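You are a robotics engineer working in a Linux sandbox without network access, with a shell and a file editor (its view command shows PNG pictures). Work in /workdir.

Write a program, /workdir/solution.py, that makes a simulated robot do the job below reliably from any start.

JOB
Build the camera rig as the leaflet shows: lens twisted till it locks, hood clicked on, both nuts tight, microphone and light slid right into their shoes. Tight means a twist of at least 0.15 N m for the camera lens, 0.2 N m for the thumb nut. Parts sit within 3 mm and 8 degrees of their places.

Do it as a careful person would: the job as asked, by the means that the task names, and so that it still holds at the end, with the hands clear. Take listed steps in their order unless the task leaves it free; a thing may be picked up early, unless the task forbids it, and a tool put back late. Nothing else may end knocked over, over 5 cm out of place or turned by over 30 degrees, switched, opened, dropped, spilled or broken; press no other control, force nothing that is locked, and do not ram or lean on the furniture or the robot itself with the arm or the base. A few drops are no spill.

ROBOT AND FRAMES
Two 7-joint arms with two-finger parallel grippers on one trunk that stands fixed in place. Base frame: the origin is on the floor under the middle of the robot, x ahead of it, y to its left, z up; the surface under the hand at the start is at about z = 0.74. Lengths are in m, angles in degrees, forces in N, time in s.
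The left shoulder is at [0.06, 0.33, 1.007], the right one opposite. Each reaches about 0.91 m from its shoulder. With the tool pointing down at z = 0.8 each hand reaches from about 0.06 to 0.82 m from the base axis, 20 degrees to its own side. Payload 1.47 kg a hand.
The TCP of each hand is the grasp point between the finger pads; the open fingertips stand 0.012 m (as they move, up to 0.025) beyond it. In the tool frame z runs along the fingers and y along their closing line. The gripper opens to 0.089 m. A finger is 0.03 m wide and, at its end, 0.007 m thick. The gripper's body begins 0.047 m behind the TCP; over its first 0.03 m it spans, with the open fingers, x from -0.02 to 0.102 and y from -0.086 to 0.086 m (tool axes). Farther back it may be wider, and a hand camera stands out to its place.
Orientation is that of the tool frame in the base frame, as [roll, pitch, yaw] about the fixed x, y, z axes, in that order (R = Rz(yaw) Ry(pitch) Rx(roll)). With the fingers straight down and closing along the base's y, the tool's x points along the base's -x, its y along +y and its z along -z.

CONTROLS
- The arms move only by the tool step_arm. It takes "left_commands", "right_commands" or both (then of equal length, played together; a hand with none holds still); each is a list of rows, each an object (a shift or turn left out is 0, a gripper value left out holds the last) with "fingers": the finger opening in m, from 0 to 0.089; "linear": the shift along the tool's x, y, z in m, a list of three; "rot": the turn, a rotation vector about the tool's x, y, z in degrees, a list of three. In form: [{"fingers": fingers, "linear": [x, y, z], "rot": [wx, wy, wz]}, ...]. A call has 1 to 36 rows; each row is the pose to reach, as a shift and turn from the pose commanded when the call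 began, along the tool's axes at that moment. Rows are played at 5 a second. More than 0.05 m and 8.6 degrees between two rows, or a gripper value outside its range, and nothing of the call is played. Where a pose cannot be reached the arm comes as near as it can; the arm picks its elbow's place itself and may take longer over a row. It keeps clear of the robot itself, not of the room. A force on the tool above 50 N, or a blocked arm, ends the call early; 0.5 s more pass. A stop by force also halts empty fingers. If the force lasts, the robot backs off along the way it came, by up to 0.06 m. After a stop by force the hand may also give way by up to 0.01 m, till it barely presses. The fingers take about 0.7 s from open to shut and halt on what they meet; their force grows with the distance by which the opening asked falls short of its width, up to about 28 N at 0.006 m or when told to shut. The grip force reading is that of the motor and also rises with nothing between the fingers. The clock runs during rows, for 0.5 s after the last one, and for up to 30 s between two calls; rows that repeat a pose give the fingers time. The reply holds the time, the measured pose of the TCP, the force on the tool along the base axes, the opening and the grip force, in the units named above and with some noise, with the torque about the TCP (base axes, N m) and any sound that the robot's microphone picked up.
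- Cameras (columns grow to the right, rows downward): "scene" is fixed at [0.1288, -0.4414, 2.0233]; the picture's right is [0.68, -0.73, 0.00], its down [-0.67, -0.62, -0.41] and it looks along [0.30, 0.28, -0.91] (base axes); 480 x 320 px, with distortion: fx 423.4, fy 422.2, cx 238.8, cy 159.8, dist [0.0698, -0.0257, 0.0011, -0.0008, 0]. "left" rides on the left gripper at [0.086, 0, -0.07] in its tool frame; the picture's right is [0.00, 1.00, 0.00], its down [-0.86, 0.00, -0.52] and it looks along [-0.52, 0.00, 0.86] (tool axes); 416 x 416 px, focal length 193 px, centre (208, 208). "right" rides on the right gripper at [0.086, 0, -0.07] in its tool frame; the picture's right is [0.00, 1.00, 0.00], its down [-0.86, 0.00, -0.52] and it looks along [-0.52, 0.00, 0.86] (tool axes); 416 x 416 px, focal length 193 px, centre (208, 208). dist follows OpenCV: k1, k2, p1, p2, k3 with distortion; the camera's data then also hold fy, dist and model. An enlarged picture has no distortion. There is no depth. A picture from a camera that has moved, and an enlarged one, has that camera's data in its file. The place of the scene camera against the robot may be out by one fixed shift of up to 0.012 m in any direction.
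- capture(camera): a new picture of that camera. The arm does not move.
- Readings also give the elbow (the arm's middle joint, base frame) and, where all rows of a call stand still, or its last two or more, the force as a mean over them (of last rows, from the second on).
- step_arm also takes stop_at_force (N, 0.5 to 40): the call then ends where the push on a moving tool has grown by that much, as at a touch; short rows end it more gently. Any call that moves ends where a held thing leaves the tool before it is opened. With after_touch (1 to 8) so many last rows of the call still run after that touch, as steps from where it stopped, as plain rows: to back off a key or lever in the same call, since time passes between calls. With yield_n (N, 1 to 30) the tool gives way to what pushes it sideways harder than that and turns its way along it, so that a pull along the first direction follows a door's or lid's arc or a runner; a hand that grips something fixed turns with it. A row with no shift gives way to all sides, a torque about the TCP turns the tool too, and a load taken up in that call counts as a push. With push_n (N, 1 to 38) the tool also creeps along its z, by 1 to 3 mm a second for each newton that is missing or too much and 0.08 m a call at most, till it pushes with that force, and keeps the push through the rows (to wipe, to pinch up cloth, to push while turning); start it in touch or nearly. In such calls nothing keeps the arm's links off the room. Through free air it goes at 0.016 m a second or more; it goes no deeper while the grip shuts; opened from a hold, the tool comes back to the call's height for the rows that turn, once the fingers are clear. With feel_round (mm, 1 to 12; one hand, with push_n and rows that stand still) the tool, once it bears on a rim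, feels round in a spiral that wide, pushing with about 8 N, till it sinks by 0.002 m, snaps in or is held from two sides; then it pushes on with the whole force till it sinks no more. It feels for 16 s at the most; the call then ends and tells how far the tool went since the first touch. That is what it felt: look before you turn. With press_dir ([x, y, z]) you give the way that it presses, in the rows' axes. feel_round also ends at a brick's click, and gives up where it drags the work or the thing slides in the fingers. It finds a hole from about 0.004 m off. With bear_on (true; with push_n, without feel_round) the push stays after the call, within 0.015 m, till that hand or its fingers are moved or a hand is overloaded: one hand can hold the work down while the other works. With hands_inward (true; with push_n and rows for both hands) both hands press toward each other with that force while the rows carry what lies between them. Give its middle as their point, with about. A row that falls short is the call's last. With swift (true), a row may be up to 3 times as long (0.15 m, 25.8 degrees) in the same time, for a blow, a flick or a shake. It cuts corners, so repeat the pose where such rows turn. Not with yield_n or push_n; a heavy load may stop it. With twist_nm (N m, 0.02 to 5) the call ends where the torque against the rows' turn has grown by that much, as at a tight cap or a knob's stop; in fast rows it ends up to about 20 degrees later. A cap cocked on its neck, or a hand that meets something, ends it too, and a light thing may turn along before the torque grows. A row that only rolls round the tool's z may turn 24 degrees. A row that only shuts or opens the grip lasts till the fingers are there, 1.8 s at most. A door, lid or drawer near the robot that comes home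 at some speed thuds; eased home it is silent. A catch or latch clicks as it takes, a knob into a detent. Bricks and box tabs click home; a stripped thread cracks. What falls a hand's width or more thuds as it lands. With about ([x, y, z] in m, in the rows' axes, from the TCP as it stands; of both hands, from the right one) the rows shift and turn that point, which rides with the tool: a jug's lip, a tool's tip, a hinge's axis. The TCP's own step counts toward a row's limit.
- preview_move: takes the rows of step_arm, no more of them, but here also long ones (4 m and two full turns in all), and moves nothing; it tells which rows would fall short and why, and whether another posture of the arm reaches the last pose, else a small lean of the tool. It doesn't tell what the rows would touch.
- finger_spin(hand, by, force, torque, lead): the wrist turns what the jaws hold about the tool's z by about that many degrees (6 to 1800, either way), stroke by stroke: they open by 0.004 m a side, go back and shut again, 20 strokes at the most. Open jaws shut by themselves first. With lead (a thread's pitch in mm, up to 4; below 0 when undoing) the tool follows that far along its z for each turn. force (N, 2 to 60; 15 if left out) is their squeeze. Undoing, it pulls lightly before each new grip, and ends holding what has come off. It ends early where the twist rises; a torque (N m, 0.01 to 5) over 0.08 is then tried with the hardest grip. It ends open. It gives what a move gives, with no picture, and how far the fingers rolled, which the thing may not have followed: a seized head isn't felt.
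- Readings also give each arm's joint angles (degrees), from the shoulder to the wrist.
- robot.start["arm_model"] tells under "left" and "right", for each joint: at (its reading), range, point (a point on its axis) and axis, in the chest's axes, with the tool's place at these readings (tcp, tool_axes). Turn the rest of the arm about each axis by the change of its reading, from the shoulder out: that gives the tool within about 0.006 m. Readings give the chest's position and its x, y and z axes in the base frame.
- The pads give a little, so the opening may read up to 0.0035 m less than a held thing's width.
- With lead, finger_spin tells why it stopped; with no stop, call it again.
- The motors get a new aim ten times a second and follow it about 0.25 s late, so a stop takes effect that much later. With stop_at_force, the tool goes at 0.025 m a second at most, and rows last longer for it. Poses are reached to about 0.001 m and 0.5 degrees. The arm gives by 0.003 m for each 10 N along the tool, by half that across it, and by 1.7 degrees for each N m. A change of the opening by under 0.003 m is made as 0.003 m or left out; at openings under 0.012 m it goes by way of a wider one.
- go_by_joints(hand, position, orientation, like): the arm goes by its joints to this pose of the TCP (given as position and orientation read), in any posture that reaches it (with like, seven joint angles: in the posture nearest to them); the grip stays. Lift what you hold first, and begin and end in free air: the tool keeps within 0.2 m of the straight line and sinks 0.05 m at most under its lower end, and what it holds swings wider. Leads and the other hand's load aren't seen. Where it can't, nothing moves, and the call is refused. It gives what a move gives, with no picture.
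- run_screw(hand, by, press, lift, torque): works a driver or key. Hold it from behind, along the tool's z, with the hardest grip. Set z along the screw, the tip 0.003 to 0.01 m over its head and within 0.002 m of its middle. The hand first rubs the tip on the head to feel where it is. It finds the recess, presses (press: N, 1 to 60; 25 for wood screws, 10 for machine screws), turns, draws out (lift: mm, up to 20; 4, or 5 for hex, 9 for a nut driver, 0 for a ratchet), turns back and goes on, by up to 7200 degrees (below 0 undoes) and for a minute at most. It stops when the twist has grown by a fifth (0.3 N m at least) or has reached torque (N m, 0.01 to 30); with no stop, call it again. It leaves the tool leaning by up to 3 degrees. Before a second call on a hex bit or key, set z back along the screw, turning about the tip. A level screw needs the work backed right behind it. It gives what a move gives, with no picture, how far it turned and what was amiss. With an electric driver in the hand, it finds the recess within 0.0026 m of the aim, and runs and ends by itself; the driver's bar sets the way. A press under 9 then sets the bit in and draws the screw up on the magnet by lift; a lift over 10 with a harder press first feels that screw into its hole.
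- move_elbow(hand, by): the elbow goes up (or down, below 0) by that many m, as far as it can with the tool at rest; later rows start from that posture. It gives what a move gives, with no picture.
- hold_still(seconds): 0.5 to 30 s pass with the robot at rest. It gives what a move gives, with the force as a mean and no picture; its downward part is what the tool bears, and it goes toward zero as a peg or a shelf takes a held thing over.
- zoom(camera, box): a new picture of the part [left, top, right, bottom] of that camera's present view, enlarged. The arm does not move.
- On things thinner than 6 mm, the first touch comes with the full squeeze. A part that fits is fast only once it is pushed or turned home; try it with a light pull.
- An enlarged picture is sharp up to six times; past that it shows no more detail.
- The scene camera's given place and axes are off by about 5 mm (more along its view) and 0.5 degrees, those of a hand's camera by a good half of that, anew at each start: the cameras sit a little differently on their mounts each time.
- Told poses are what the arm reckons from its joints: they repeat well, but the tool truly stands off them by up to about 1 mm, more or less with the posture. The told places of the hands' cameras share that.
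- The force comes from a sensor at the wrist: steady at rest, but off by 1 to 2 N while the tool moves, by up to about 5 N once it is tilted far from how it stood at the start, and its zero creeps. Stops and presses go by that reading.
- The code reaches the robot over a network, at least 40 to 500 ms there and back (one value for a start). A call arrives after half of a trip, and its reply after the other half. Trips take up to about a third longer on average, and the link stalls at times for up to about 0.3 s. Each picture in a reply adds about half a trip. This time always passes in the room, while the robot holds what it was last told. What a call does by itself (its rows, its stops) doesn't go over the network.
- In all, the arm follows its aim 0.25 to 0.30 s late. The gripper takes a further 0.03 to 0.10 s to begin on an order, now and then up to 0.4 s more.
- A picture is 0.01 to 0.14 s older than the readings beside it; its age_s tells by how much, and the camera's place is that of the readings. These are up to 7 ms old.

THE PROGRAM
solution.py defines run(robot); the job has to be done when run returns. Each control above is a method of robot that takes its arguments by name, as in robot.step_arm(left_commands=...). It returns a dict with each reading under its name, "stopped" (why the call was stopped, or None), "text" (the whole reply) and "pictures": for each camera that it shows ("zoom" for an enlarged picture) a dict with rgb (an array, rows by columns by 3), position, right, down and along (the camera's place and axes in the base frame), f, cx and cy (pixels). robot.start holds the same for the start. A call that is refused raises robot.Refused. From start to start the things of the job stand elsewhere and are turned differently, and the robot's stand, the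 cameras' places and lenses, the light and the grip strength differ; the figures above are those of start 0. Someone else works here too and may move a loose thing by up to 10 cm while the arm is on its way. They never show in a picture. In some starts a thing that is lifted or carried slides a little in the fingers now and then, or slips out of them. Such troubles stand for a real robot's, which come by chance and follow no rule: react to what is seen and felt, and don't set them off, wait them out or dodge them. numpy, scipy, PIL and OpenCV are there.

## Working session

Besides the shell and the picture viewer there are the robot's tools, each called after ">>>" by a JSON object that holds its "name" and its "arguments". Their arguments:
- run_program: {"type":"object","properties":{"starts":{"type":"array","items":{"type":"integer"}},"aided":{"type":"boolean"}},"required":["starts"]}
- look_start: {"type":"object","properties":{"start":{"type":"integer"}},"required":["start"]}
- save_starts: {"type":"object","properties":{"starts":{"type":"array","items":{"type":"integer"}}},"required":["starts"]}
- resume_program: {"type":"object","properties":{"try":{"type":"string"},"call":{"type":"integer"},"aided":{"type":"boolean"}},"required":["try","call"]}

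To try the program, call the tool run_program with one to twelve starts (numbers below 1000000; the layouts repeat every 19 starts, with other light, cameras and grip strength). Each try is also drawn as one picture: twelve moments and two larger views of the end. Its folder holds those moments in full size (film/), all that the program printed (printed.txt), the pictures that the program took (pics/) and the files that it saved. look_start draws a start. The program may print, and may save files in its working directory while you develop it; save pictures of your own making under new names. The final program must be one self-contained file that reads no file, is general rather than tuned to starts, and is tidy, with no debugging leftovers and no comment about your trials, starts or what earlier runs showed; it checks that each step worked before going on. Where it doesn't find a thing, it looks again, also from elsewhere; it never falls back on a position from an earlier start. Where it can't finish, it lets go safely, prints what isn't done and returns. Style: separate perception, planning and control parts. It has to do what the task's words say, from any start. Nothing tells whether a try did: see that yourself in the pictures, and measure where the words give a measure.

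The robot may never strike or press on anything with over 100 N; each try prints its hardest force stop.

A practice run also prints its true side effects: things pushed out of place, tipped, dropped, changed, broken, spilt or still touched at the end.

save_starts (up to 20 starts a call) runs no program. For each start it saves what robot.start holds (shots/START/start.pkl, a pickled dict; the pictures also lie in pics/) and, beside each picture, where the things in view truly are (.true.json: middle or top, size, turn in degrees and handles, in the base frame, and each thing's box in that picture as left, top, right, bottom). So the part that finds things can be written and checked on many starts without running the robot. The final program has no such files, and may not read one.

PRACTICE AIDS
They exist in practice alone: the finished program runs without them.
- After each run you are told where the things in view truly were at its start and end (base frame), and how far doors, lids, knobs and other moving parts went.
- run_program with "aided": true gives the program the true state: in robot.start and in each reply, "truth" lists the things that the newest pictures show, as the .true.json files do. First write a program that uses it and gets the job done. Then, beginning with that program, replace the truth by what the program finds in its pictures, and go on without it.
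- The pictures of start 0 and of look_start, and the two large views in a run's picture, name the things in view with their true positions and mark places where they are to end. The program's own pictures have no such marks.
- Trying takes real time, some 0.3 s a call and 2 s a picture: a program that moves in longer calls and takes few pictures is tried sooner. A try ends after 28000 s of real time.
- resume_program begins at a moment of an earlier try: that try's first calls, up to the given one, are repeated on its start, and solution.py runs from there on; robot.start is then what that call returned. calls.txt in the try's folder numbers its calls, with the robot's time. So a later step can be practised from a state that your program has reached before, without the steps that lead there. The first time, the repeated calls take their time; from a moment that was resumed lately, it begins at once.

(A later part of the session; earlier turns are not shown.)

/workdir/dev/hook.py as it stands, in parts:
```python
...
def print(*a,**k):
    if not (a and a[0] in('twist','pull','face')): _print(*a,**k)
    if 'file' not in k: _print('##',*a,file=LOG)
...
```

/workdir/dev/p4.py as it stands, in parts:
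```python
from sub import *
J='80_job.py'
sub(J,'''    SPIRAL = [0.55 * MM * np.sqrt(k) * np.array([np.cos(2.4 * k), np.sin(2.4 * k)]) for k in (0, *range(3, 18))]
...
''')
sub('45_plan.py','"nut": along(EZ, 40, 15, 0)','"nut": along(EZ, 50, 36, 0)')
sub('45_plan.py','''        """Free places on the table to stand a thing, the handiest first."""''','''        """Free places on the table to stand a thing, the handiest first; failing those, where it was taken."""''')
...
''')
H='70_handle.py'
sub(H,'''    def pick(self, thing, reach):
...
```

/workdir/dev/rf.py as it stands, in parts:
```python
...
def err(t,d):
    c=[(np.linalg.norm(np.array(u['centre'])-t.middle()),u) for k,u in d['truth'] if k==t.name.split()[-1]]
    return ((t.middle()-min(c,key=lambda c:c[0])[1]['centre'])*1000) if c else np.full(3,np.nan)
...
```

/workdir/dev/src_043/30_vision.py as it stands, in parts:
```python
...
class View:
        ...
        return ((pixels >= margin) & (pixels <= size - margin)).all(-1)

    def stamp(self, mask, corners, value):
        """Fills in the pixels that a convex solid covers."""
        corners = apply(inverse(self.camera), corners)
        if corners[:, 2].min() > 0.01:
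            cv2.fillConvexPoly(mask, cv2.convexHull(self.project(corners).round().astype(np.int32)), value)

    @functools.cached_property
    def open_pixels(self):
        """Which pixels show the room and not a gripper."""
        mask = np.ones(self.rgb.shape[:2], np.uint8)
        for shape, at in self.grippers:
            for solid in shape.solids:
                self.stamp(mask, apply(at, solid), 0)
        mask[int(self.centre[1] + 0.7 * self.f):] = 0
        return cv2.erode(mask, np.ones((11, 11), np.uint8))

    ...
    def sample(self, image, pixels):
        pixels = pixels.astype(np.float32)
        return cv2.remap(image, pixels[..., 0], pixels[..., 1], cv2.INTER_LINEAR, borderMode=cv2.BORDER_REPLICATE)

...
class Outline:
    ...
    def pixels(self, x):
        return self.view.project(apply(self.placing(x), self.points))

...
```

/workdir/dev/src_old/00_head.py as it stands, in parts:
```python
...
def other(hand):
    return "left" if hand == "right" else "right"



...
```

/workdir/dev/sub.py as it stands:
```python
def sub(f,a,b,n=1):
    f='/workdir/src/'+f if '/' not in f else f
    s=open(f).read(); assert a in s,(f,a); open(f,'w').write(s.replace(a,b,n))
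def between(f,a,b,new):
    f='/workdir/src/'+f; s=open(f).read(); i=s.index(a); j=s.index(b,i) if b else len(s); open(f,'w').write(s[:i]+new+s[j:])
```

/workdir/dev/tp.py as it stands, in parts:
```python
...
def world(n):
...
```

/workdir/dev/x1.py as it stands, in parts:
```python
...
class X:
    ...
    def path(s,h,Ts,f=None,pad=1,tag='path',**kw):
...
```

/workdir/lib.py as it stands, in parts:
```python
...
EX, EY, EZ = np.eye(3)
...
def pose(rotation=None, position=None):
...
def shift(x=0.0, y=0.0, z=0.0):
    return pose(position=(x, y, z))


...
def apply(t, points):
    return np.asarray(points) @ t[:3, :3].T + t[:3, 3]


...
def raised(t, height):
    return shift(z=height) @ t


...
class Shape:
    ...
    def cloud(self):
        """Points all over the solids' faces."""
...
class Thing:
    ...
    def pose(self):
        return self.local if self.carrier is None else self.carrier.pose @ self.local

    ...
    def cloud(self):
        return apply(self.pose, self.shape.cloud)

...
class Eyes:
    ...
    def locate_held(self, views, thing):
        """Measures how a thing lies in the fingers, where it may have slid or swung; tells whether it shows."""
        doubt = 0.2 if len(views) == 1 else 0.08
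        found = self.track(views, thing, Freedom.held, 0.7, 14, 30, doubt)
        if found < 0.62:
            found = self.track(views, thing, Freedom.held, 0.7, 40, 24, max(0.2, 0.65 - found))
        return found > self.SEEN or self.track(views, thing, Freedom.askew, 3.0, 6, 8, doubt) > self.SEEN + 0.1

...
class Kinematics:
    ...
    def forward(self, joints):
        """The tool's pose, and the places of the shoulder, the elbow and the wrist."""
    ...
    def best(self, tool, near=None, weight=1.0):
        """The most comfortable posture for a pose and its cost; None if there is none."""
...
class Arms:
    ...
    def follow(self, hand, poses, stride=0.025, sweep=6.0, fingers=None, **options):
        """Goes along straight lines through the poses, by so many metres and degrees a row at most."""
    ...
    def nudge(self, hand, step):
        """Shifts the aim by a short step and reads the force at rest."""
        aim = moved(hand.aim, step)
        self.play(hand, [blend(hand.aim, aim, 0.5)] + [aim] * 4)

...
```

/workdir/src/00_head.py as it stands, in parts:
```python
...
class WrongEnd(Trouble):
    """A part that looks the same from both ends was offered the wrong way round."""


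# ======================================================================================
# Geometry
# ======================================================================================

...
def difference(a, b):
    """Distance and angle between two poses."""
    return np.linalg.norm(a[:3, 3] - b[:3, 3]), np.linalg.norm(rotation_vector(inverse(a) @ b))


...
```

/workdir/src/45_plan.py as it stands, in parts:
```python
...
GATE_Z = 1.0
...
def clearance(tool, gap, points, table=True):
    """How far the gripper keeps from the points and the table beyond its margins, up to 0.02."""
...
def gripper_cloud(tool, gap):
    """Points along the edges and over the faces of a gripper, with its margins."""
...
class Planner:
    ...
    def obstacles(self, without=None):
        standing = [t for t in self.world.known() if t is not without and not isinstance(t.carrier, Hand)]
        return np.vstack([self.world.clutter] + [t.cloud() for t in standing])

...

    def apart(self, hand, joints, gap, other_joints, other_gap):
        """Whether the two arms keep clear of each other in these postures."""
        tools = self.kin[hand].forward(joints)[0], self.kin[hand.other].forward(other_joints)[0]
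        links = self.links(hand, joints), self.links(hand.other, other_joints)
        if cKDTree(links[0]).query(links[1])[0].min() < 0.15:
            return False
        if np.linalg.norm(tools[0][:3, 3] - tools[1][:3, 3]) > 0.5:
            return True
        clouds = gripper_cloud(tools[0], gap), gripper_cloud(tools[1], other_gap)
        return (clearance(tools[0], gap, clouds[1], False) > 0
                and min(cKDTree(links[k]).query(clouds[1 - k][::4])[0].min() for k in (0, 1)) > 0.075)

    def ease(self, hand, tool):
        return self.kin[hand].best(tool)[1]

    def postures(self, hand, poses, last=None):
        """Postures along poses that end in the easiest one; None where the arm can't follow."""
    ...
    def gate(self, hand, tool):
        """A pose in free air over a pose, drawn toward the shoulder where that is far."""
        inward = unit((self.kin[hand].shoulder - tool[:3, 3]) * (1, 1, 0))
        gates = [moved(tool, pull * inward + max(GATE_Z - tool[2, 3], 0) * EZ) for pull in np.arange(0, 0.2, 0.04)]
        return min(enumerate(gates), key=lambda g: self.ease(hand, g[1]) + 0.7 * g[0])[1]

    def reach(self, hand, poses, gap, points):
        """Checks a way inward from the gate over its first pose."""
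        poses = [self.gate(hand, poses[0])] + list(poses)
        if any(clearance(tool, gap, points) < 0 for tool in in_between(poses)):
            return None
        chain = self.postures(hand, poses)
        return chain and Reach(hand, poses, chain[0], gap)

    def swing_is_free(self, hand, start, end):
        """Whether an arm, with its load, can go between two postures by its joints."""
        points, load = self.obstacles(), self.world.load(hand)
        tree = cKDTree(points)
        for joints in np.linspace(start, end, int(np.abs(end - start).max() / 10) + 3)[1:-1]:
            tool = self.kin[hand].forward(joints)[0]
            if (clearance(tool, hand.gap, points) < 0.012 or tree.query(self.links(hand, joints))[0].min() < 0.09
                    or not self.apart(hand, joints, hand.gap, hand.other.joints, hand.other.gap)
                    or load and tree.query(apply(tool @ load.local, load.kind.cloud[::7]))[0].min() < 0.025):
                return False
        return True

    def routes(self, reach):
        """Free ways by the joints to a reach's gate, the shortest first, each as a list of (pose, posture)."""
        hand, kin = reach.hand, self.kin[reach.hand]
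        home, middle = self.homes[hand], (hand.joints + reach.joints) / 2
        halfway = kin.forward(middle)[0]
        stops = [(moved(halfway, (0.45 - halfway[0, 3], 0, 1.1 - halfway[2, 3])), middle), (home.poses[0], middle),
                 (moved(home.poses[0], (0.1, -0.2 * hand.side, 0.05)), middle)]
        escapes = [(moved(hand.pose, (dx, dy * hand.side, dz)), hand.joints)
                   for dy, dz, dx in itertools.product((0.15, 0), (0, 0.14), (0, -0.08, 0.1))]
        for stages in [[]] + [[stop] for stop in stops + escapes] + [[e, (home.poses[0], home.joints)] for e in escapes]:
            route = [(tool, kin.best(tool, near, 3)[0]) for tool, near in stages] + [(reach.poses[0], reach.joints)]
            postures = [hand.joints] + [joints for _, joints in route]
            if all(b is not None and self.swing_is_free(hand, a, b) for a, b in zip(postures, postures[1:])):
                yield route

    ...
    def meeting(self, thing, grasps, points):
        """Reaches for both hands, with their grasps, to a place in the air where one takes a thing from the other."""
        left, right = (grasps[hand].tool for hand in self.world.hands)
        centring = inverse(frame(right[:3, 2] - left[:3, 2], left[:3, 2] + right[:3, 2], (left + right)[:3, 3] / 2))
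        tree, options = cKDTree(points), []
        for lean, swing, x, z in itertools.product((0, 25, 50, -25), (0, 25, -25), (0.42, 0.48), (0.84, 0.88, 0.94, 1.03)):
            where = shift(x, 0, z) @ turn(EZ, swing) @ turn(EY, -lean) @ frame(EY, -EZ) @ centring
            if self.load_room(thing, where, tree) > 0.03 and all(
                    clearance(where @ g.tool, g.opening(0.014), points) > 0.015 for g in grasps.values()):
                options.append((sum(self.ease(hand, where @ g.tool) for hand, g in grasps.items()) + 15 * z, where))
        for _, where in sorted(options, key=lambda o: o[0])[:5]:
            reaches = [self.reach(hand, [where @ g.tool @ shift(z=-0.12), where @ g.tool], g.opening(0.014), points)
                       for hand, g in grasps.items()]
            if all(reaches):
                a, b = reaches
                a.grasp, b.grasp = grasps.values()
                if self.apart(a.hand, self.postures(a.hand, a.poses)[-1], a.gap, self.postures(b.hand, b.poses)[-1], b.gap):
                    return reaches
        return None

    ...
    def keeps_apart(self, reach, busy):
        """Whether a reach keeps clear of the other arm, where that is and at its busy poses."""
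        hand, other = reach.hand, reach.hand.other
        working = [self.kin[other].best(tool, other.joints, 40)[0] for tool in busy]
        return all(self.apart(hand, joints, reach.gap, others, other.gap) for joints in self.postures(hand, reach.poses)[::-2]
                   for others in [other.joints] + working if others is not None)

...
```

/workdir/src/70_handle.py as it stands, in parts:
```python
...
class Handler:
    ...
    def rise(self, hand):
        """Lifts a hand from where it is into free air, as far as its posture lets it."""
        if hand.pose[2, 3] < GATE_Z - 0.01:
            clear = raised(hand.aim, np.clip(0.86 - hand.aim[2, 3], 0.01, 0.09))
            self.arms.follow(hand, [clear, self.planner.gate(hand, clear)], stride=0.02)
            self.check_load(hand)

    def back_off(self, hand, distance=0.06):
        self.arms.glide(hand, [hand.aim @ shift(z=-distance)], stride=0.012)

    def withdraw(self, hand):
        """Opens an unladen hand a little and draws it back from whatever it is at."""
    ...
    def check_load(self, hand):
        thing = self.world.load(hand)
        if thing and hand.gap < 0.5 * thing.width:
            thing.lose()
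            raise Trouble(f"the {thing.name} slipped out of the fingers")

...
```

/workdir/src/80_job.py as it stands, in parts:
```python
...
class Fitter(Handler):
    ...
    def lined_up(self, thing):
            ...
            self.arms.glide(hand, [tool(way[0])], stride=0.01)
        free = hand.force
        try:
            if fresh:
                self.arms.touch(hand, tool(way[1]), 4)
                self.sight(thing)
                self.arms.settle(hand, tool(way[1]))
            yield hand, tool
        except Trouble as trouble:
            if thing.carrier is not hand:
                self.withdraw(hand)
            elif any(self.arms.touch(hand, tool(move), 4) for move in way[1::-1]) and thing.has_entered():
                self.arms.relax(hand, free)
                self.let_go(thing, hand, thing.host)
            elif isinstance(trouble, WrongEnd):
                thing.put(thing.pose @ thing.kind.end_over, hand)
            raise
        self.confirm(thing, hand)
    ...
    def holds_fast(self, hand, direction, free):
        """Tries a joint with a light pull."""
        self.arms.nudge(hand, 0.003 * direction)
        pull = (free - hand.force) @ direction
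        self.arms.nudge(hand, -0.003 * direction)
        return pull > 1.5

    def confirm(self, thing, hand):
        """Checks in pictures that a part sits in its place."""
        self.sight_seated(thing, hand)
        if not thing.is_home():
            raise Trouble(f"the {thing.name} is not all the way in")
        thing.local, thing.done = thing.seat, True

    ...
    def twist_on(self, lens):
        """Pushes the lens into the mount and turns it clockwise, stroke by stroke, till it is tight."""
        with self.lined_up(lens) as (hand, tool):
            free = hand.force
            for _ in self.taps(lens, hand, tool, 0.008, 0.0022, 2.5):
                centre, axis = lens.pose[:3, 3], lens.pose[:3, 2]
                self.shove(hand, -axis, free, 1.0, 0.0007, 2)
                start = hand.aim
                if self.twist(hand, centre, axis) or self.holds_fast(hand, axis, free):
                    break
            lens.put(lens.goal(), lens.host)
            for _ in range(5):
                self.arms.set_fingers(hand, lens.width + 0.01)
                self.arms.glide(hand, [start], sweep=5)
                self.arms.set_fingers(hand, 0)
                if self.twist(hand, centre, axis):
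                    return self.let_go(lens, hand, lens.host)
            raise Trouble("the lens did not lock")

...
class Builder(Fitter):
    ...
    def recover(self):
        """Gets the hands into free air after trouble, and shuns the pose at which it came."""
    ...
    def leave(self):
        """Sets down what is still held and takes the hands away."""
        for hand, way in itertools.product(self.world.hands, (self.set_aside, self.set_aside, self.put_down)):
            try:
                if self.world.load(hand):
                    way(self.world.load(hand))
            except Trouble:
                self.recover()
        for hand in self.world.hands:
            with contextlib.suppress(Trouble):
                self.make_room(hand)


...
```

```bash
cd /workdir && cp -r src dev/src_045 && python3 - <<'E'
import sys; sys.path.insert(0,'dev')
from sub import *
between('30_vision.py','''        pixels = pixels.astype(np.float32)
        return cv2.remap''','''    @functools.cached_property
    def edge_maps''','''        blocks = np.array_split(np.ascontiguousarray(pixels, np.float32), len(pixels) // 30000 + 1)
        return np.vstack([cv2.remap(image, block, None, cv2.INTER_LINEAR, borderMode=cv2.BORDER_REPLICATE) for block in blocks])

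''')
between('45_plan.py','''    def apart(self''','''    def ease(self''','''    def separation(self, hand, joints, gap, other_joints, other_gap):
        """How far the two arms keep from each other in these postures, beyond their margins."""
        tools = self.kin[hand].forward(joints)[0], self.kin[hand.other].forward(other_joints)[0]
        links = self.links(hand, joints), self.links(hand.other, other_joints)
        least = cKDTree(links[0]).query(links[1])[0].min() - 0.15
        if np.linalg.norm(tools[0][:3, 3] - tools[1][:3, 3]) > 0.5:
            return least
        clouds = gripper_cloud(tools[0], gap), gripper_cloud(tools[1], other_gap)
        return min(least, clearance(tools[0], gap, clouds[1], False),
                   *(cKDTree(links[k]).query(clouds[1 - k][::4])[0].min() - 0.075 for k in (0, 1)))

''')
between('45_plan.py','''    def swing_is_free''','''    def routes''','''    def swing_is_free(self, hand, start, end):
        """Whether an arm, with its load, can go between two postures by its joints.

        A margin that is not kept where the arm stands now need only not shrink.
        """
        points, load = self.obstacles(), self.world.load(hand)
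        tree = cKDTree(points)

        def room(joints):
            tool = self.kin[hand].forward(joints)[0]
            return np.array([clearance(tool, hand.gap, points) - 0.012, tree.query(self.links(hand, joints))[0].min() - 0.09,
                             self.separation(hand, joints, hand.gap, hand.other.joints, hand.other.gap),
                             tree.query(apply(tool @ load.local, load.kind.cloud[::7]))[0].min() - 0.025 if load else 1])

        least = np.minimum(room(hand.joints) - 0.001, 0)
        return all((room(joints) >= least).all() for joints in np.linspace(start, end, int(np.abs(end - start).max() / 10) + 3)[1:-1])

''')
sub('45_plan.py','''                if self.apart(a.hand, self.postures(a.hand, a.poses)[-1], a.gap, self.postures(b.hand, b.poses)[-1], b.gap):''',
'''                ends = [self.postures(reach.hand, reach.poses)[-1] for reach in reaches]
                if self.separation(a.hand, ends[0], a.gap, ends[1], b.gap) > 0:''')
sub('45_plan.py','''        return all(self.apart(hand, joints, reach.gap, others, other.gap) for joints in self.postures(hand, reach.poses)[::-2]
                   for others in''','''        return all(self.separation(hand, joints, reach.gap, others, other.gap) > 0
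                   for joints in self.postures(hand, reach.poses)[::-2] for others in''')
sub('45_plan.py','''    def reach(self, hand, poses, gap, points):''','''    def eased(self, hand):
        """A hand's pose a little higher, and turned so that its joints come back from their ends."""
        kin = self.kin[hand]
        tool = kin.forward(np.clip(hand.joints, *(kin.limits + (25, -25)).T))[0]
        return pose(tool[:3, :3], hand.pose[:3, 3] + 0.02 * EZ)

    def reach(self, hand, poses, gap, points):''')
between('70_handle.py','''        if hand.pose[2, 3] < GATE_Z - 0.01:''','''    def back_off''','''        if hand.pose[2, 3] < GATE_Z - 0.01:
            clear = raised(hand.aim, np.clip(0.86 - hand.aim[2, 3], 0.01, 0.09))
            self.arms.follow(hand, [clear, self.planner.gate(hand, clear)], stride=0.02)
            if hand.pose[2, 3] < GATE_Z - 0.1:
                clear = self.planner.eased(hand)
                self.arms.follow(hand, [clear, self.planner.gate(hand, clear)], stride=0.02)
            self.check_load(hand)

''')
between('80_job.py','''        self.arms.nudge(hand, 0.003 * direction)''','''    def confirm''','''        start = hand.aim
        for _ in range(3):
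            self.arms.nudge(hand, 0.002 * direction)
            if (free - hand.force) @ direction > 2:
                self.arms.nudge(hand, (start - hand.aim)[:3, 3])
                return True
        return False

''')
E
grep -n "apart" src/* dev/*.py | cut -c1-140
cat > dev/dk.py <<'E'
from tp import *
import rf
W,P=world(4)
d=pickle.load(open('/workdir/runs/045_start42/fit/198_locate_seated.pkl','rb'))
L,R=W.hands
for h,v in zip(W.hands,d['hands']): h.pose,h.gap,h.mount,h.flaw=v
L.pose=L.pose@shift(z=-0.06); L.gap=0.072
for h in W.hands:
    h.pose=h.aim=raised(h.pose,1.0-h.pose[2,3]); h.joints=P.kin[h].best(h.pose)[0]; print(h.name,h.pose[:3,3],h.joints.round())
for h in W.hands:
    print(h.name,P.separation(h,h.joints,h.gap,h.other.joints,h.other.gap))
    t0=time.time(); rs=list(P.routes(P.homes[h])); print([len(r) for r in rs],time.time()-t0)
E
cd dev; python3 dk.py
```

```text
src/15_things.py:140:    The leanings are all attitudes, some degrees apart, for when it lies on other things. Let go on the table
src/34_find.py:135:        """The guess at a thing's pose, apart from the others, that its edges and paints bear out best; with its merit.""
src/45_plan.py:529:    def keeps_apart(self, reach, busy):
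src/45_plan.py:551:            if reach and self.keeps_apart(reach, busy) and next(self.routes(reach), None):
src/45_plan.py:564:            if reach and self.keeps_apart(reach, busy):
dev/p2.py:6:    The leanings are all attitudes, some degrees apart, for when it lies on other things. Let go on the table
dev/ts.py:18:            out.append((round(c,1),(g.tool[:3,3]*1000).round(),round(angle_between(T[:3,2],-EZ)),bool(re),re and P.keeps_apart(
left [ 0.5 -0.2  1. ] [  69.   43.    0.   62.  -52.   90. -114.]
right [ 0.6 -0.2  1. ] [-14.  27.  21.  81.  21.  89.  62.]Traceback (most recent call last):
  File "/workdir/dev/dk.py", line 11, in <module>
    print(h.name,P.separation(h,h.joints,h.gap,h.other.joints,h.other.gap))
                 ^^^^^^^^^^^^
AttributeError: 'Planner' object has no attribute 'separation'
```

```bash
cd /workdir/dev; python3 dk.py
```

```text
left [ 0.5 -0.2  1. ] [  69.   43.    0.   62.  -52.   90. -114.]
right [ 0.6 -0.2  1. ] [-14.  27.  21.  81.  21.  89.  62.]
left -0.024071737046530116
[2, 2, 2, 3, 3, 3] 0.6586441993713379
right -0.024071737046530116
[1, 2, 2, 2, 2, 2, 2, 2, 2, 2, 2, 3, 3, 3, 3, 3, 3, 3] 0.9971227645874023
```

```bash
cd /workdir && python3 - <<'E'
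import sys; sys.path.insert(0,'dev')
from sub import *
sub('00_head.py','''    """A part that looks the same from both ends was offered the wrong way round."""
''','''    """A part that looks the same from both ends was offered the wrong way round."""


# What ends a step: trouble, or a picture or a plan that can't be worked out.
FAULTS = (Trouble, ArithmeticError, LookupError, ValueError, cv2.error)
''')
sub('80_job.py','''        except Trouble as trouble:
            if thing.carrier is not hand:''','''        except FAULTS as trouble:
            if thing.carrier is not hand:''')
sub('80_job.py','''        except Trouble as trouble:
            print(f"{thing.name}: {trouble}")''','''        except FAULTS as trouble:
            print(f"{thing.name}: {trouble}")''')
sub('80_job.py','''            except Trouble:
                self.recover()''','''            except FAULTS:
                self.recover()''')
sub('80_job.py','''    except Trouble as trouble:
        print(trouble)''','''    except FAULTS as trouble:
        print(trouble)''')
E
python3 dev/mk.py && cd dev && timeout 200 python3 rf.py 044_start49 30 && python3 - <<'E'
import sys,glob
sys.argv=['x']
from rf import *
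import resource
for r in ('045_start62','045_start48','045_start52'):
    f=sorted(glob.glob('/workdir/runs/%s/fit/*held*'%r))[-1]
    d,views=load(f); t=W.things[d['thing']]; E.sup=[]; t0=time.time(); b=t.pose
    print(f[-22:],t.name,len(views),E.locate_held(views,t),E.sup,err(t,d),difference(b,t.pose),time.time()-t0,resource.getrusage(0).ru_maxrss//1024)
E
```

```text
044_start49 304_locate_held right grip sup[0.56, 0.95] moved 37.6/17.6 err[ 0.5 -0.2 -0.3] 1.8s
044_start49 304_locate_rig base sup[0.75] moved 0.7/0.2 err[ 1.  -0.6  1.2] 4.2s
044_start49 306_locate_held right grip sup[0.44, 0.94] moved 37.4/17.7 err[ 0.9  0.6 -0.1] 1.1s
044_start49 307_locate_held right grip sup[0.43, 0.93] moved 37.5/17.7 err[ 0.8  0.6 -0.2] 0.9s
it/113_locate_held.pkl camera 1 True [0.57, 0.59] [-1.  -1.4  0.4] (np.float64(0.0016387078624911), np.float64(0.7562751939142323)) 1.9468626976013184 353
it/301_locate_held.pkl bar 2 True [0.74] [-0.9 -1.3 -2. ] (np.float64(0.0005329894567559798), np.float64(0.09562396329425928)) 1.0696187019348145 353
it/097_locate_held.pkl camera 1 True [0.6, 0.6] [-0.3 -0.3 -1.6] (np.float64(0.0021557952239385477), np.float64(1.6619545168255203)) 2.2214279174804688 436
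```

>>> {"name": "run_program", "arguments": {"starts": [62,48,52,42,57,54,55,81], "aided": true}}

```text
start 62: the program ran to its end; ended at 1511 s after 564 calls; force stops 0; side effects: none; picture: runs/046_start62/film.png
truly, at the start (base frame, m): rig base middle [0.714, -0.074, 0.793], turned -87.0 degrees; video camera middle [0.522, -0.031, 0.765], turned -98.0 degrees; battery pack middle [0.834, -0.331, 0.765], turned -103.0 degrees; top bar middle [0.835, -0.111, 0.762], turned -93.0 degrees; wooden grip middle [0.612, -0.132, 0.777], turned 6.0 degrees; wooden grip middle [0.619, -0.016, 0.777], turned 92.0 degrees; shotgun microphone middle [0.503, 0.097, 0.758], turned -43.0 degrees; video light middle [0.591, -0.329, 0.77], turned 14.0 degrees; amber filter middle [0.704, -0.303, 0.774], turned -111.0 degrees; camera lens middle [0.546, -0.141, 0.764], turned -92.0 degrees; lens hood middle [0.522, -0.255, 0.751], turned 164.0 degrees; thumb nut middle [0.585, 0.077, 0.747], turned 48.0 degrees; thumb nut middle [0.58, 0.186, 0.747], turned 171.0 degrees; large sail middle [0.555, -0.458, 0.784], turned -90.0 degrees; large sail middle [0.555, -0.513, 0.784], turned -90.0 degrees; filter block middle [0.703, -0.303, 0.749], turned -111.0 degrees
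truly, at the end (base frame, m): rig base middle [0.704, -0.061, 0.793], turned -90.0 degrees; video camera middle [0.684, -0.06, 0.787], turned -90.0 degrees; battery pack middle [0.737, -0.061, 0.778], turned -90.0 degrees; top bar middle [0.687, -0.061, 0.835], turned -90.0 degrees; wooden grip middle [0.687, 0.048, 0.79], turned 1.0 degrees; wooden grip middle [0.686, -0.168, 0.79], turned 163.0 degrees; shotgun microphone middle [0.695, -0.013, 0.854], turned -90.0 degrees; video light middle [0.696, -0.11, 0.866], turned -90.0 degrees; amber filter middle [0.69, -0.11, 0.883], turned -91.0 degrees; camera lens middle [0.64, -0.06, 0.786], turned 90.0 degrees; lens hood middle [0.611, -0.06, 0.786], turned 90.0 degrees; thumb nut middle [0.686, -0.169, 0.843], turned 61.0 degrees; thumb nut middle [0.687, 0.047, 0.843], turned 151.0 degrees; large sail middle [0.555, -0.458, 0.784], turned -90.0 degrees; large sail middle [0.555, -0.513, 0.784], turned -90.0 degrees; large sail middle [0.555, -0.568, 0.784], turned -90.0 degrees
BUILT
real 2371 cpu 290

start 48: the program ran to its end; ended at 1473 s after 533 calls; force stops 0; side effects: none; picture: runs/046_start48/film.png
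truly, at the start (base frame, m): rig base middle [0.618, -0.06, 0.793], turned -90.0 degrees; video camera middle [0.407, 0.026, 0.765], turned -69.0 degrees; battery pack middle [0.709, -0.299, 0.765], turned -64.0 degrees; top bar middle [0.745, -0.036, 0.762], turned -82.0 degrees; wooden grip middle [0.599, 0.132, 0.777], turned 130.0 degrees; wooden grip middle [0.725, 0.174, 0.777], turned 81.0 degrees; shotgun microphone middle [0.43, 0.186, 0.758], turned 5.0 degrees; video light middle [0.526, -0.237, 0.77], turned -84.0 degrees; amber filter middle [0.631, -0.31, 0.774], turned -76.0 degrees; camera lens middle [0.47, -0.142, 0.764], turned -113.0 degrees; lens hood middle [0.396, -0.236, 0.751], turned 74.0 degrees; thumb nut middle [0.497, 0.037, 0.747], turned -13.0 degrees; thumb nut middle [0.498, 0.112, 0.747], turned -119.0 degrees; large sail middle [0.455, -0.408, 0.784], turned -90.0 degrees; large sail middle [0.455, -0.463, 0.784], turned -90.0 degrees; long mast middle [0.62, -0.415, 0.813], turned -90.0 degrees
truly, at the end (base frame, m): rig base middle [0.622, -0.062, 0.793], turned -91.0 degrees; video camera middle [0.602, -0.061, 0.787], turned -91.0 degrees; battery pack middle [0.654, -0.063, 0.778], turned -91.0 degrees; top bar middle [0.605, -0.062, 0.835], turned -92.0 degrees; wooden grip middle [0.603, -0.17, 0.79], turned 69.0 degrees; wooden grip middle [0.608, 0.047, 0.79], turned 117.0 degrees; shotgun microphone middle [0.614, -0.015, 0.854], turned -92.0 degrees; video light middle [0.614, -0.111, 0.866], turned -92.0 degrees; amber filter middle [0.608, -0.111, 0.883], turned -92.0 degrees; camera lens middle [0.558, -0.06, 0.786], turned 89.0 degrees; lens hood middle [0.529, -0.06, 0.786], turned 89.0 degrees; thumb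 nut middle [0.602, -0.17, 0.843], turned -36.0 degrees; thumb nut middle [0.608, 0.046, 0.843], turned -141.0 degrees; large sail middle [0.455, -0.408, 0.784], turned -90.0 degrees; large sail middle [0.455, -0.463, 0.784], turned -90.0 degrees; large sail middle [0.455, -0.518, 0.784], turned -90.0 degrees
camera: it slipped
BUILT
real 2244 cpu 301

start 52: the program ran to its end; ended at 1663 s after 636 calls; force stops 0; side effects: none; picture: runs/046_start52/film.png
truly, at the start (base frame, m): rig base middle [0.618, -0.102, 0.793], turned -93.0 degrees; video camera middle [0.415, -0.022, 0.765], turned -145.0 degrees; battery pack middle [0.398, -0.296, 0.765], turned 37.0 degrees; top bar middle [0.737, -0.138, 0.762], turned -98.0 degrees; wooden grip middle [0.467, 0.081, 0.777], turned 89.0 degrees; wooden grip middle [0.713, 0.103, 0.777], turned 124.0 degrees; shotgun microphone middle [0.368, 0.1, 0.758], turned 8.0 degrees; video light middle [0.476, -0.31, 0.77], turned 61.0 degrees; amber filter middle [0.727, -0.331, 0.774], turned -115.0 degrees; camera lens middle [0.364, -0.138, 0.764], turned -96.0 degrees; lens hood middle [0.498, -0.134, 0.751], turned -86.0 degrees; thumb nut middle [0.591, 0.067, 0.747], turned 123.0 degrees; thumb nut middle [0.468, 0.156, 0.747], turned -123.0 degrees; large sail middle [0.455, -0.459, 0.784], turned -90.0 degrees
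truly, at the end (base frame, m): rig base middle [0.625, -0.104, 0.793], turned -94.0 degrees; video camera middle [0.604, -0.102, 0.787], turned -94.0 degrees; battery pack middle [0.657, -0.107, 0.778], turned -94.0 degrees; top bar middle [0.607, -0.103, 0.835], turned -94.0 degrees; wooden grip middle [0.599, -0.211, 0.79], turned 84.0 degrees; wooden grip middle [0.616, 0.005, 0.79], turned 151.0 degrees; shotgun microphone middle [0.619, -0.056, 0.854], turned -94.0 degrees; video light middle [0.614, -0.152, 0.866], turned -94.0 degrees; amber filter middle [0.608, -0.151, 0.883], turned -94.0 degrees; camera lens middle [0.56, -0.099, 0.786], turned 86.0 degrees; lens hood middle [0.532, -0.097, 0.786], turned -94.0 degrees; thumb nut middle [0.599, -0.211, 0.843], turned -167.0 degrees; thumb nut middle [0.615, 0.005, 0.843], turned -144.0 degrees; large sail middle [0.455, -0.459, 0.784], turned -90.0 degrees; large sail middle [0.455, -0.514, 0.784], turned -90.0 degrees; large sail middle [0.455, -0.569, 0.784], turned -90.0 degrees
BUILT
real 2503 cpu 331

start 42: the program ran to its end; ended at 2001 s after 738 calls; force stops 0; side effects: none; picture: runs/046_start42/film.png
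truly, at the start (base frame, m): rig base middle [0.619, -0.126, 0.793], turned -87.0 degrees; video camera middle [0.429, -0.019, 0.765], turned -95.0 degrees; battery pack middle [0.749, -0.334, 0.765], turned -171.0 degrees; top bar middle [0.746, -0.141, 0.762], turned -86.0 degrees; wooden grip middle [0.735, 0.022, 0.777], turned 18.0 degrees; wooden grip middle [0.61, 0.093, 0.777], turned 129.0 degrees; shotgun microphone middle [0.394, 0.1, 0.758], turned 55.0 degrees; video light middle [0.503, -0.356, 0.77], turned 155.0 degrees; amber filter middle [0.616, -0.333, 0.774], turned -88.0 degrees; camera lens middle [0.478, -0.134, 0.764], turned -102.0 degrees; lens hood middle [0.407, -0.236, 0.751], turned -88.0 degrees; thumb nut middle [0.508, 0.059, 0.747], turned -25.0 degrees; thumb nut middle [0.525, 0.109, 0.747], turned -175.0 degrees; large sail middle [0.455, -0.458, 0.784], turned -90.0 degrees; filter block middle [0.615, -0.333, 0.749], turned -88.0 degrees; large sail middle [0.455, -0.513, 0.784], turned -90.0 degrees
truly, at the end (base frame, m): rig base middle [0.615, -0.13, 0.793], turned -90.0 degrees; video camera middle [0.594, -0.13, 0.787], turned -90.0 degrees; battery pack middle [0.647, -0.13, 0.778], turned -90.0 degrees; top bar middle [0.597, -0.131, 0.835], turned -90.0 degrees; wooden grip middle [0.598, -0.238, 0.79], turned -73.0 degrees; wooden grip middle [0.597, -0.022, 0.79], turned 159.0 degrees; shotgun microphone middle [0.605, -0.083, 0.854], turned -90.0 degrees; video light middle [0.608, -0.179, 0.866], turned -90.0 degrees; amber filter middle [0.602, -0.178, 0.883], turned -90.0 degrees; camera lens middle [0.55, -0.13, 0.786], turned 90.0 degrees; lens hood middle [0.522, -0.131, 0.786], turned -89.0 degrees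; thumb nut middle [0.598, -0.238, 0.843], turned -45.0 degrees; thumb nut middle [0.597, -0.022, 0.843], turned -163.0 degrees; large sail middle [0.455, -0.458, 0.784], turned -90.0 degrees; large sail middle [0.455, -0.513, 0.784], turned -90.0 degrees; large sail middle [0.455, -0.568, 0.784], turned -90.0 degrees
left nut: the left nut did not go into its place
filter: the filter is not all the way in
BUILT
real 2979 cpu 268

start 57: the program ran to its end; ended at 1370 s after 521 calls; force stops 0; side effects: none; picture: runs/046_start57/film.png
truly, at the start (base frame, m): rig base middle [0.572, -0.14, 0.793], turned -99.0 degrees; video camera middle [0.4, -0.078, 0.765], turned -86.0 degrees; battery pack middle [0.446, -0.419, 0.765], turned 166.0 degrees; top bar middle [0.732, -0.218, 0.762], turned -79.0 degrees; wooden grip middle [0.694, 0.041, 0.777], turned -29.0 degrees; wooden grip middle [0.355, 0.119, 0.777], turned -145.0 degrees; shotgun microphone middle [0.431, 0.054, 0.758], turned -16.0 degrees; video light middle [0.49, -0.338, 0.77], turned -176.0 degrees; amber filter middle [0.605, -0.397, 0.774], turned -74.0 degrees; camera lens middle [0.429, -0.186, 0.764], turned -81.0 degrees; lens hood middle [0.396, -0.28, 0.751], turned -34.0 degrees; thumb nut middle [0.58, 0.087, 0.747], turned -43.0 degrees; thumb nut middle [0.497, 0.06, 0.747], turned 124.0 degrees; large sail middle [0.455, -0.508, 0.784], turned -90.0 degrees; filter block middle [0.604, -0.397, 0.749], turned -74.0 degrees
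truly, at the end (base frame, m): rig base middle [0.577, -0.139, 0.793], turned -98.0 degrees; video camera middle [0.557, -0.136, 0.787], turned -98.0 degrees; battery pack middle [0.609, -0.143, 0.778], turned 82.0 degrees; top bar middle [0.561, -0.137, 0.835], turned -98.0 degrees; wooden grip middle [0.545, -0.243, 0.79], turned -98.0 degrees; wooden grip middle [0.576, -0.03, 0.79], turned -152.0 degrees; shotgun microphone middle [0.575, -0.09, 0.854], turned -98.0 degrees; video light middle [0.564, -0.185, 0.866], turned -98.0 degrees; amber filter middle [0.558, -0.184, 0.883], turned -98.0 degrees; camera lens middle [0.513, -0.13, 0.786], turned 82.0 degrees; lens hood middle [0.485, -0.126, 0.786], turned -98.0 degrees; thumb nut middle [0.575, -0.03, 0.843], turned -71.0 degrees; thumb nut middle [0.545, -0.244, 0.843], turned 97.0 degrees; large sail middle [0.455, -0.508, 0.784], turned -90.0 degrees; large sail middle [0.455, -0.563, 0.784], turned -90.0 degrees; large sail middle [0.455, -0.618, 0.784], turned -90.0 degrees
filter: the filter is not all the way in
BUILT
real 2144 cpu 281

start 54: the program ran to its end; ended at 1647 s after 660 calls; force stops 0; side effects: none; picture: runs/046_start54/film.png
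truly, at the start (base frame, m): rig base middle [0.608, -0.199, 0.793], turned 83.0 degrees; video camera middle [0.423, -0.11, 0.765], turned -90.0 degrees; battery pack middle [0.426, -0.419, 0.765], turned 104.0 degrees; top bar middle [0.73, -0.177, 0.762], turned -91.0 degrees; wooden grip middle [0.742, -0.012, 0.777], turned -70.0 degrees; wooden grip middle [0.601, -0.023, 0.777], turned 144.0 degrees; shotgun microphone middle [0.387, 0.036, 0.758], turned -29.0 degrees; video light middle [0.508, -0.43, 0.77], turned -48.0 degrees; amber filter middle [0.733, -0.371, 0.774], turned -97.0 degrees; camera lens middle [0.39, -0.215, 0.764], turned -73.0 degrees; lens hood middle [0.421, -0.317, 0.751], turned -78.0 degrees; thumb nut middle [0.473, -0.205, 0.747], turned -163.0 degrees; thumb nut middle [0.527, -0.001, 0.747], turned 43.0 degrees; large sail middle [0.455, -0.558, 0.784], turned -90.0 degrees; large sail middle [0.455, -0.613, 0.784], turned -90.0 degrees
truly, at the end (base frame, m): rig base middle [0.615, -0.202, 0.793], turned -97.0 degrees; video camera middle [0.595, -0.199, 0.787], turned -97.0 degrees; battery pack middle [0.647, -0.206, 0.778], turned -97.0 degrees; top bar middle [0.598, -0.199, 0.835], turned -97.0 degrees; wooden grip middle [0.612, -0.093, 0.79], turned 99.0 degrees; wooden grip middle [0.584, -0.307, 0.79], turned 138.0 degrees; shotgun microphone middle [0.611, -0.153, 0.854], turned -97.0 degrees; video light middle [0.602, -0.248, 0.866], turned -97.0 degrees; amber filter middle [0.596, -0.247, 0.883], turned -97.0 degrees; camera lens middle [0.551, -0.193, 0.786], turned -97.0 degrees; lens hood middle [0.523, -0.19, 0.786], turned -97.0 degrees; thumb nut middle [0.584, -0.307, 0.843], turned 173.0 degrees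; thumb nut middle [0.612, -0.093, 0.843], turned 16.0 degrees; large sail middle [0.455, -0.558, 0.784], turned -90.0 degrees; large sail middle [0.455, -0.613, 0.784], turned -90.0 degrees; large sail middle [0.455, -0.668, 0.784], turned -90.0 degrees
camera: there is no free way for the left arm
left grip: it slipped
review lost ['right grip']
BUILT
real 2445 cpu 324

start 55: the program ran to its end; ended at 1515 s after 595 calls; force stops 0; side effects: none; picture: runs/046_start55/film.png
truly, at the start (base frame, m): rig base middle [0.614, -0.079, 0.793], turned -80.0 degrees; video camera middle [0.457, -0.042, 0.765], turned -9.0 degrees; battery pack middle [0.45, -0.354, 0.765], turned -57.0 degrees; top bar middle [0.749, -0.117, 0.762], turned -95.0 degrees; wooden grip middle [0.648, 0.128, 0.777], turned -97.0 degrees; wooden grip middle [0.346, 0.033, 0.777], turned -87.0 degrees; shotgun microphone middle [0.462, 0.126, 0.758], turned 43.0 degrees; video light middle [0.526, -0.361, 0.77], turned -42.0 degrees; amber filter middle [0.643, -0.308, 0.774], turned -77.0 degrees; camera lens middle [0.398, -0.129, 0.764], turned -90.0 degrees; lens hood middle [0.413, -0.243, 0.751], turned -6.0 degrees; thumb nut middle [0.474, 0.034, 0.747], turned 180.0 degrees; thumb nut middle [0.551, 0.155, 0.747], turned -129.0 degrees; large sail middle [0.455, -0.458, 0.784], turned -90.0 degrees; large sail middle [0.455, -0.513, 0.784], turned -90.0 degrees; filter block middle [0.642, -0.309, 0.749], turned -77.0 degrees
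truly, at the end (base frame, m): rig base middle [0.618, -0.08, 0.793], turned -81.0 degrees; video camera middle [0.598, -0.083, 0.787], turned -81.0 degrees; battery pack middle [0.65, -0.075, 0.778], turned -81.0 degrees; top bar middle [0.601, -0.082, 0.835], turned -81.0 degrees; wooden grip middle [0.584, 0.024, 0.79], turned -27.0 degrees; wooden grip middle [0.618, -0.19, 0.79], turned -77.0 degrees; shotgun microphone middle [0.601, -0.033, 0.854], turned -81.0 degrees; video light middle [0.619, -0.128, 0.866], turned -81.0 degrees; amber filter middle [0.613, -0.128, 0.883], turned -81.0 degrees; camera lens middle [0.554, -0.09, 0.786], turned 99.0 degrees; lens hood middle [0.526, -0.094, 0.786], turned -81.0 degrees; thumb nut middle [0.618, -0.189, 0.843], turned 168.0 degrees; thumb nut middle [0.584, 0.024, 0.843], turned -139.0 degrees; large sail middle [0.455, -0.458, 0.784], turned -90.0 degrees; large sail middle [0.455, -0.513, 0.784], turned -90.0 degrees; large sail middle [0.455, -0.568, 0.784], turned -90.0 degrees
lens: the lens is not where it was
lens: it slipped
filter: it slipped
BUILT
real 2267 cpu 252

start 81: the program ran to its end; ended at 1428 s after 540 calls; force stops 0; side effects: none; picture: runs/046_start81/film.png
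truly, at the start (base frame, m): rig base middle [0.714, -0.074, 0.793], turned -87.0 degrees; video camera middle [0.522, -0.031, 0.765], turned -98.0 degrees; battery pack middle [0.834, -0.331, 0.765], turned -103.0 degrees; top bar middle [0.835, -0.111, 0.762], turned -93.0 degrees; wooden grip middle [0.612, -0.132, 0.777], turned 6.0 degrees; wooden grip middle [0.619, -0.016, 0.777], turned 92.0 degrees; shotgun microphone middle [0.503, 0.097, 0.758], turned -43.0 degrees; video light middle [0.591, -0.329, 0.77], turned 14.0 degrees; amber filter middle [0.704, -0.303, 0.774], turned -111.0 degrees; camera lens middle [0.546, -0.141, 0.764], turned -92.0 degrees; lens hood middle [0.522, -0.255, 0.751], turned 164.0 degrees; thumb nut middle [0.585, 0.077, 0.747], turned 48.0 degrees; thumb nut middle [0.58, 0.186, 0.747], turned 171.0 degrees; large sail middle [0.555, -0.458, 0.784], turned -90.0 degrees; large sail middle [0.555, -0.513, 0.784], turned -90.0 degrees; filter block middle [0.703, -0.303, 0.749], turned -111.0 degrees
truly, at the end (base frame, m): rig base middle [0.715, -0.076, 0.793], turned -88.0 degrees; video camera middle [0.695, -0.077, 0.787], turned -87.0 degrees; battery pack middle [0.747, -0.075, 0.778], turned -88.0 degrees; top bar middle [0.698, -0.077, 0.835], turned -88.0 degrees; wooden grip middle [0.694, 0.031, 0.79], turned 38.0 degrees; wooden grip middle [0.702, -0.185, 0.79], turned 93.0 degrees; shotgun microphone middle [0.702, -0.029, 0.854], turned -87.0 degrees; video light middle [0.71, -0.124, 0.866], turned -88.0 degrees; amber filter middle [0.704, -0.125, 0.883], turned -88.0 degrees; camera lens middle [0.651, -0.079, 0.786], turned 93.0 degrees; lens hood middle [0.622, -0.08, 0.786], turned 93.0 degrees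; thumb nut middle [0.702, -0.185, 0.843], turned 32.0 degrees; thumb nut middle [0.693, 0.031, 0.843], turned 155.0 degrees; large sail middle [0.555, -0.458, 0.784], turned -90.0 degrees; large sail middle [0.555, -0.513, 0.784], turned -90.0 degrees; large sail middle [0.555, -0.568, 0.784], turned -90.0 degrees
BUILT
real 2171 cpu 254
```

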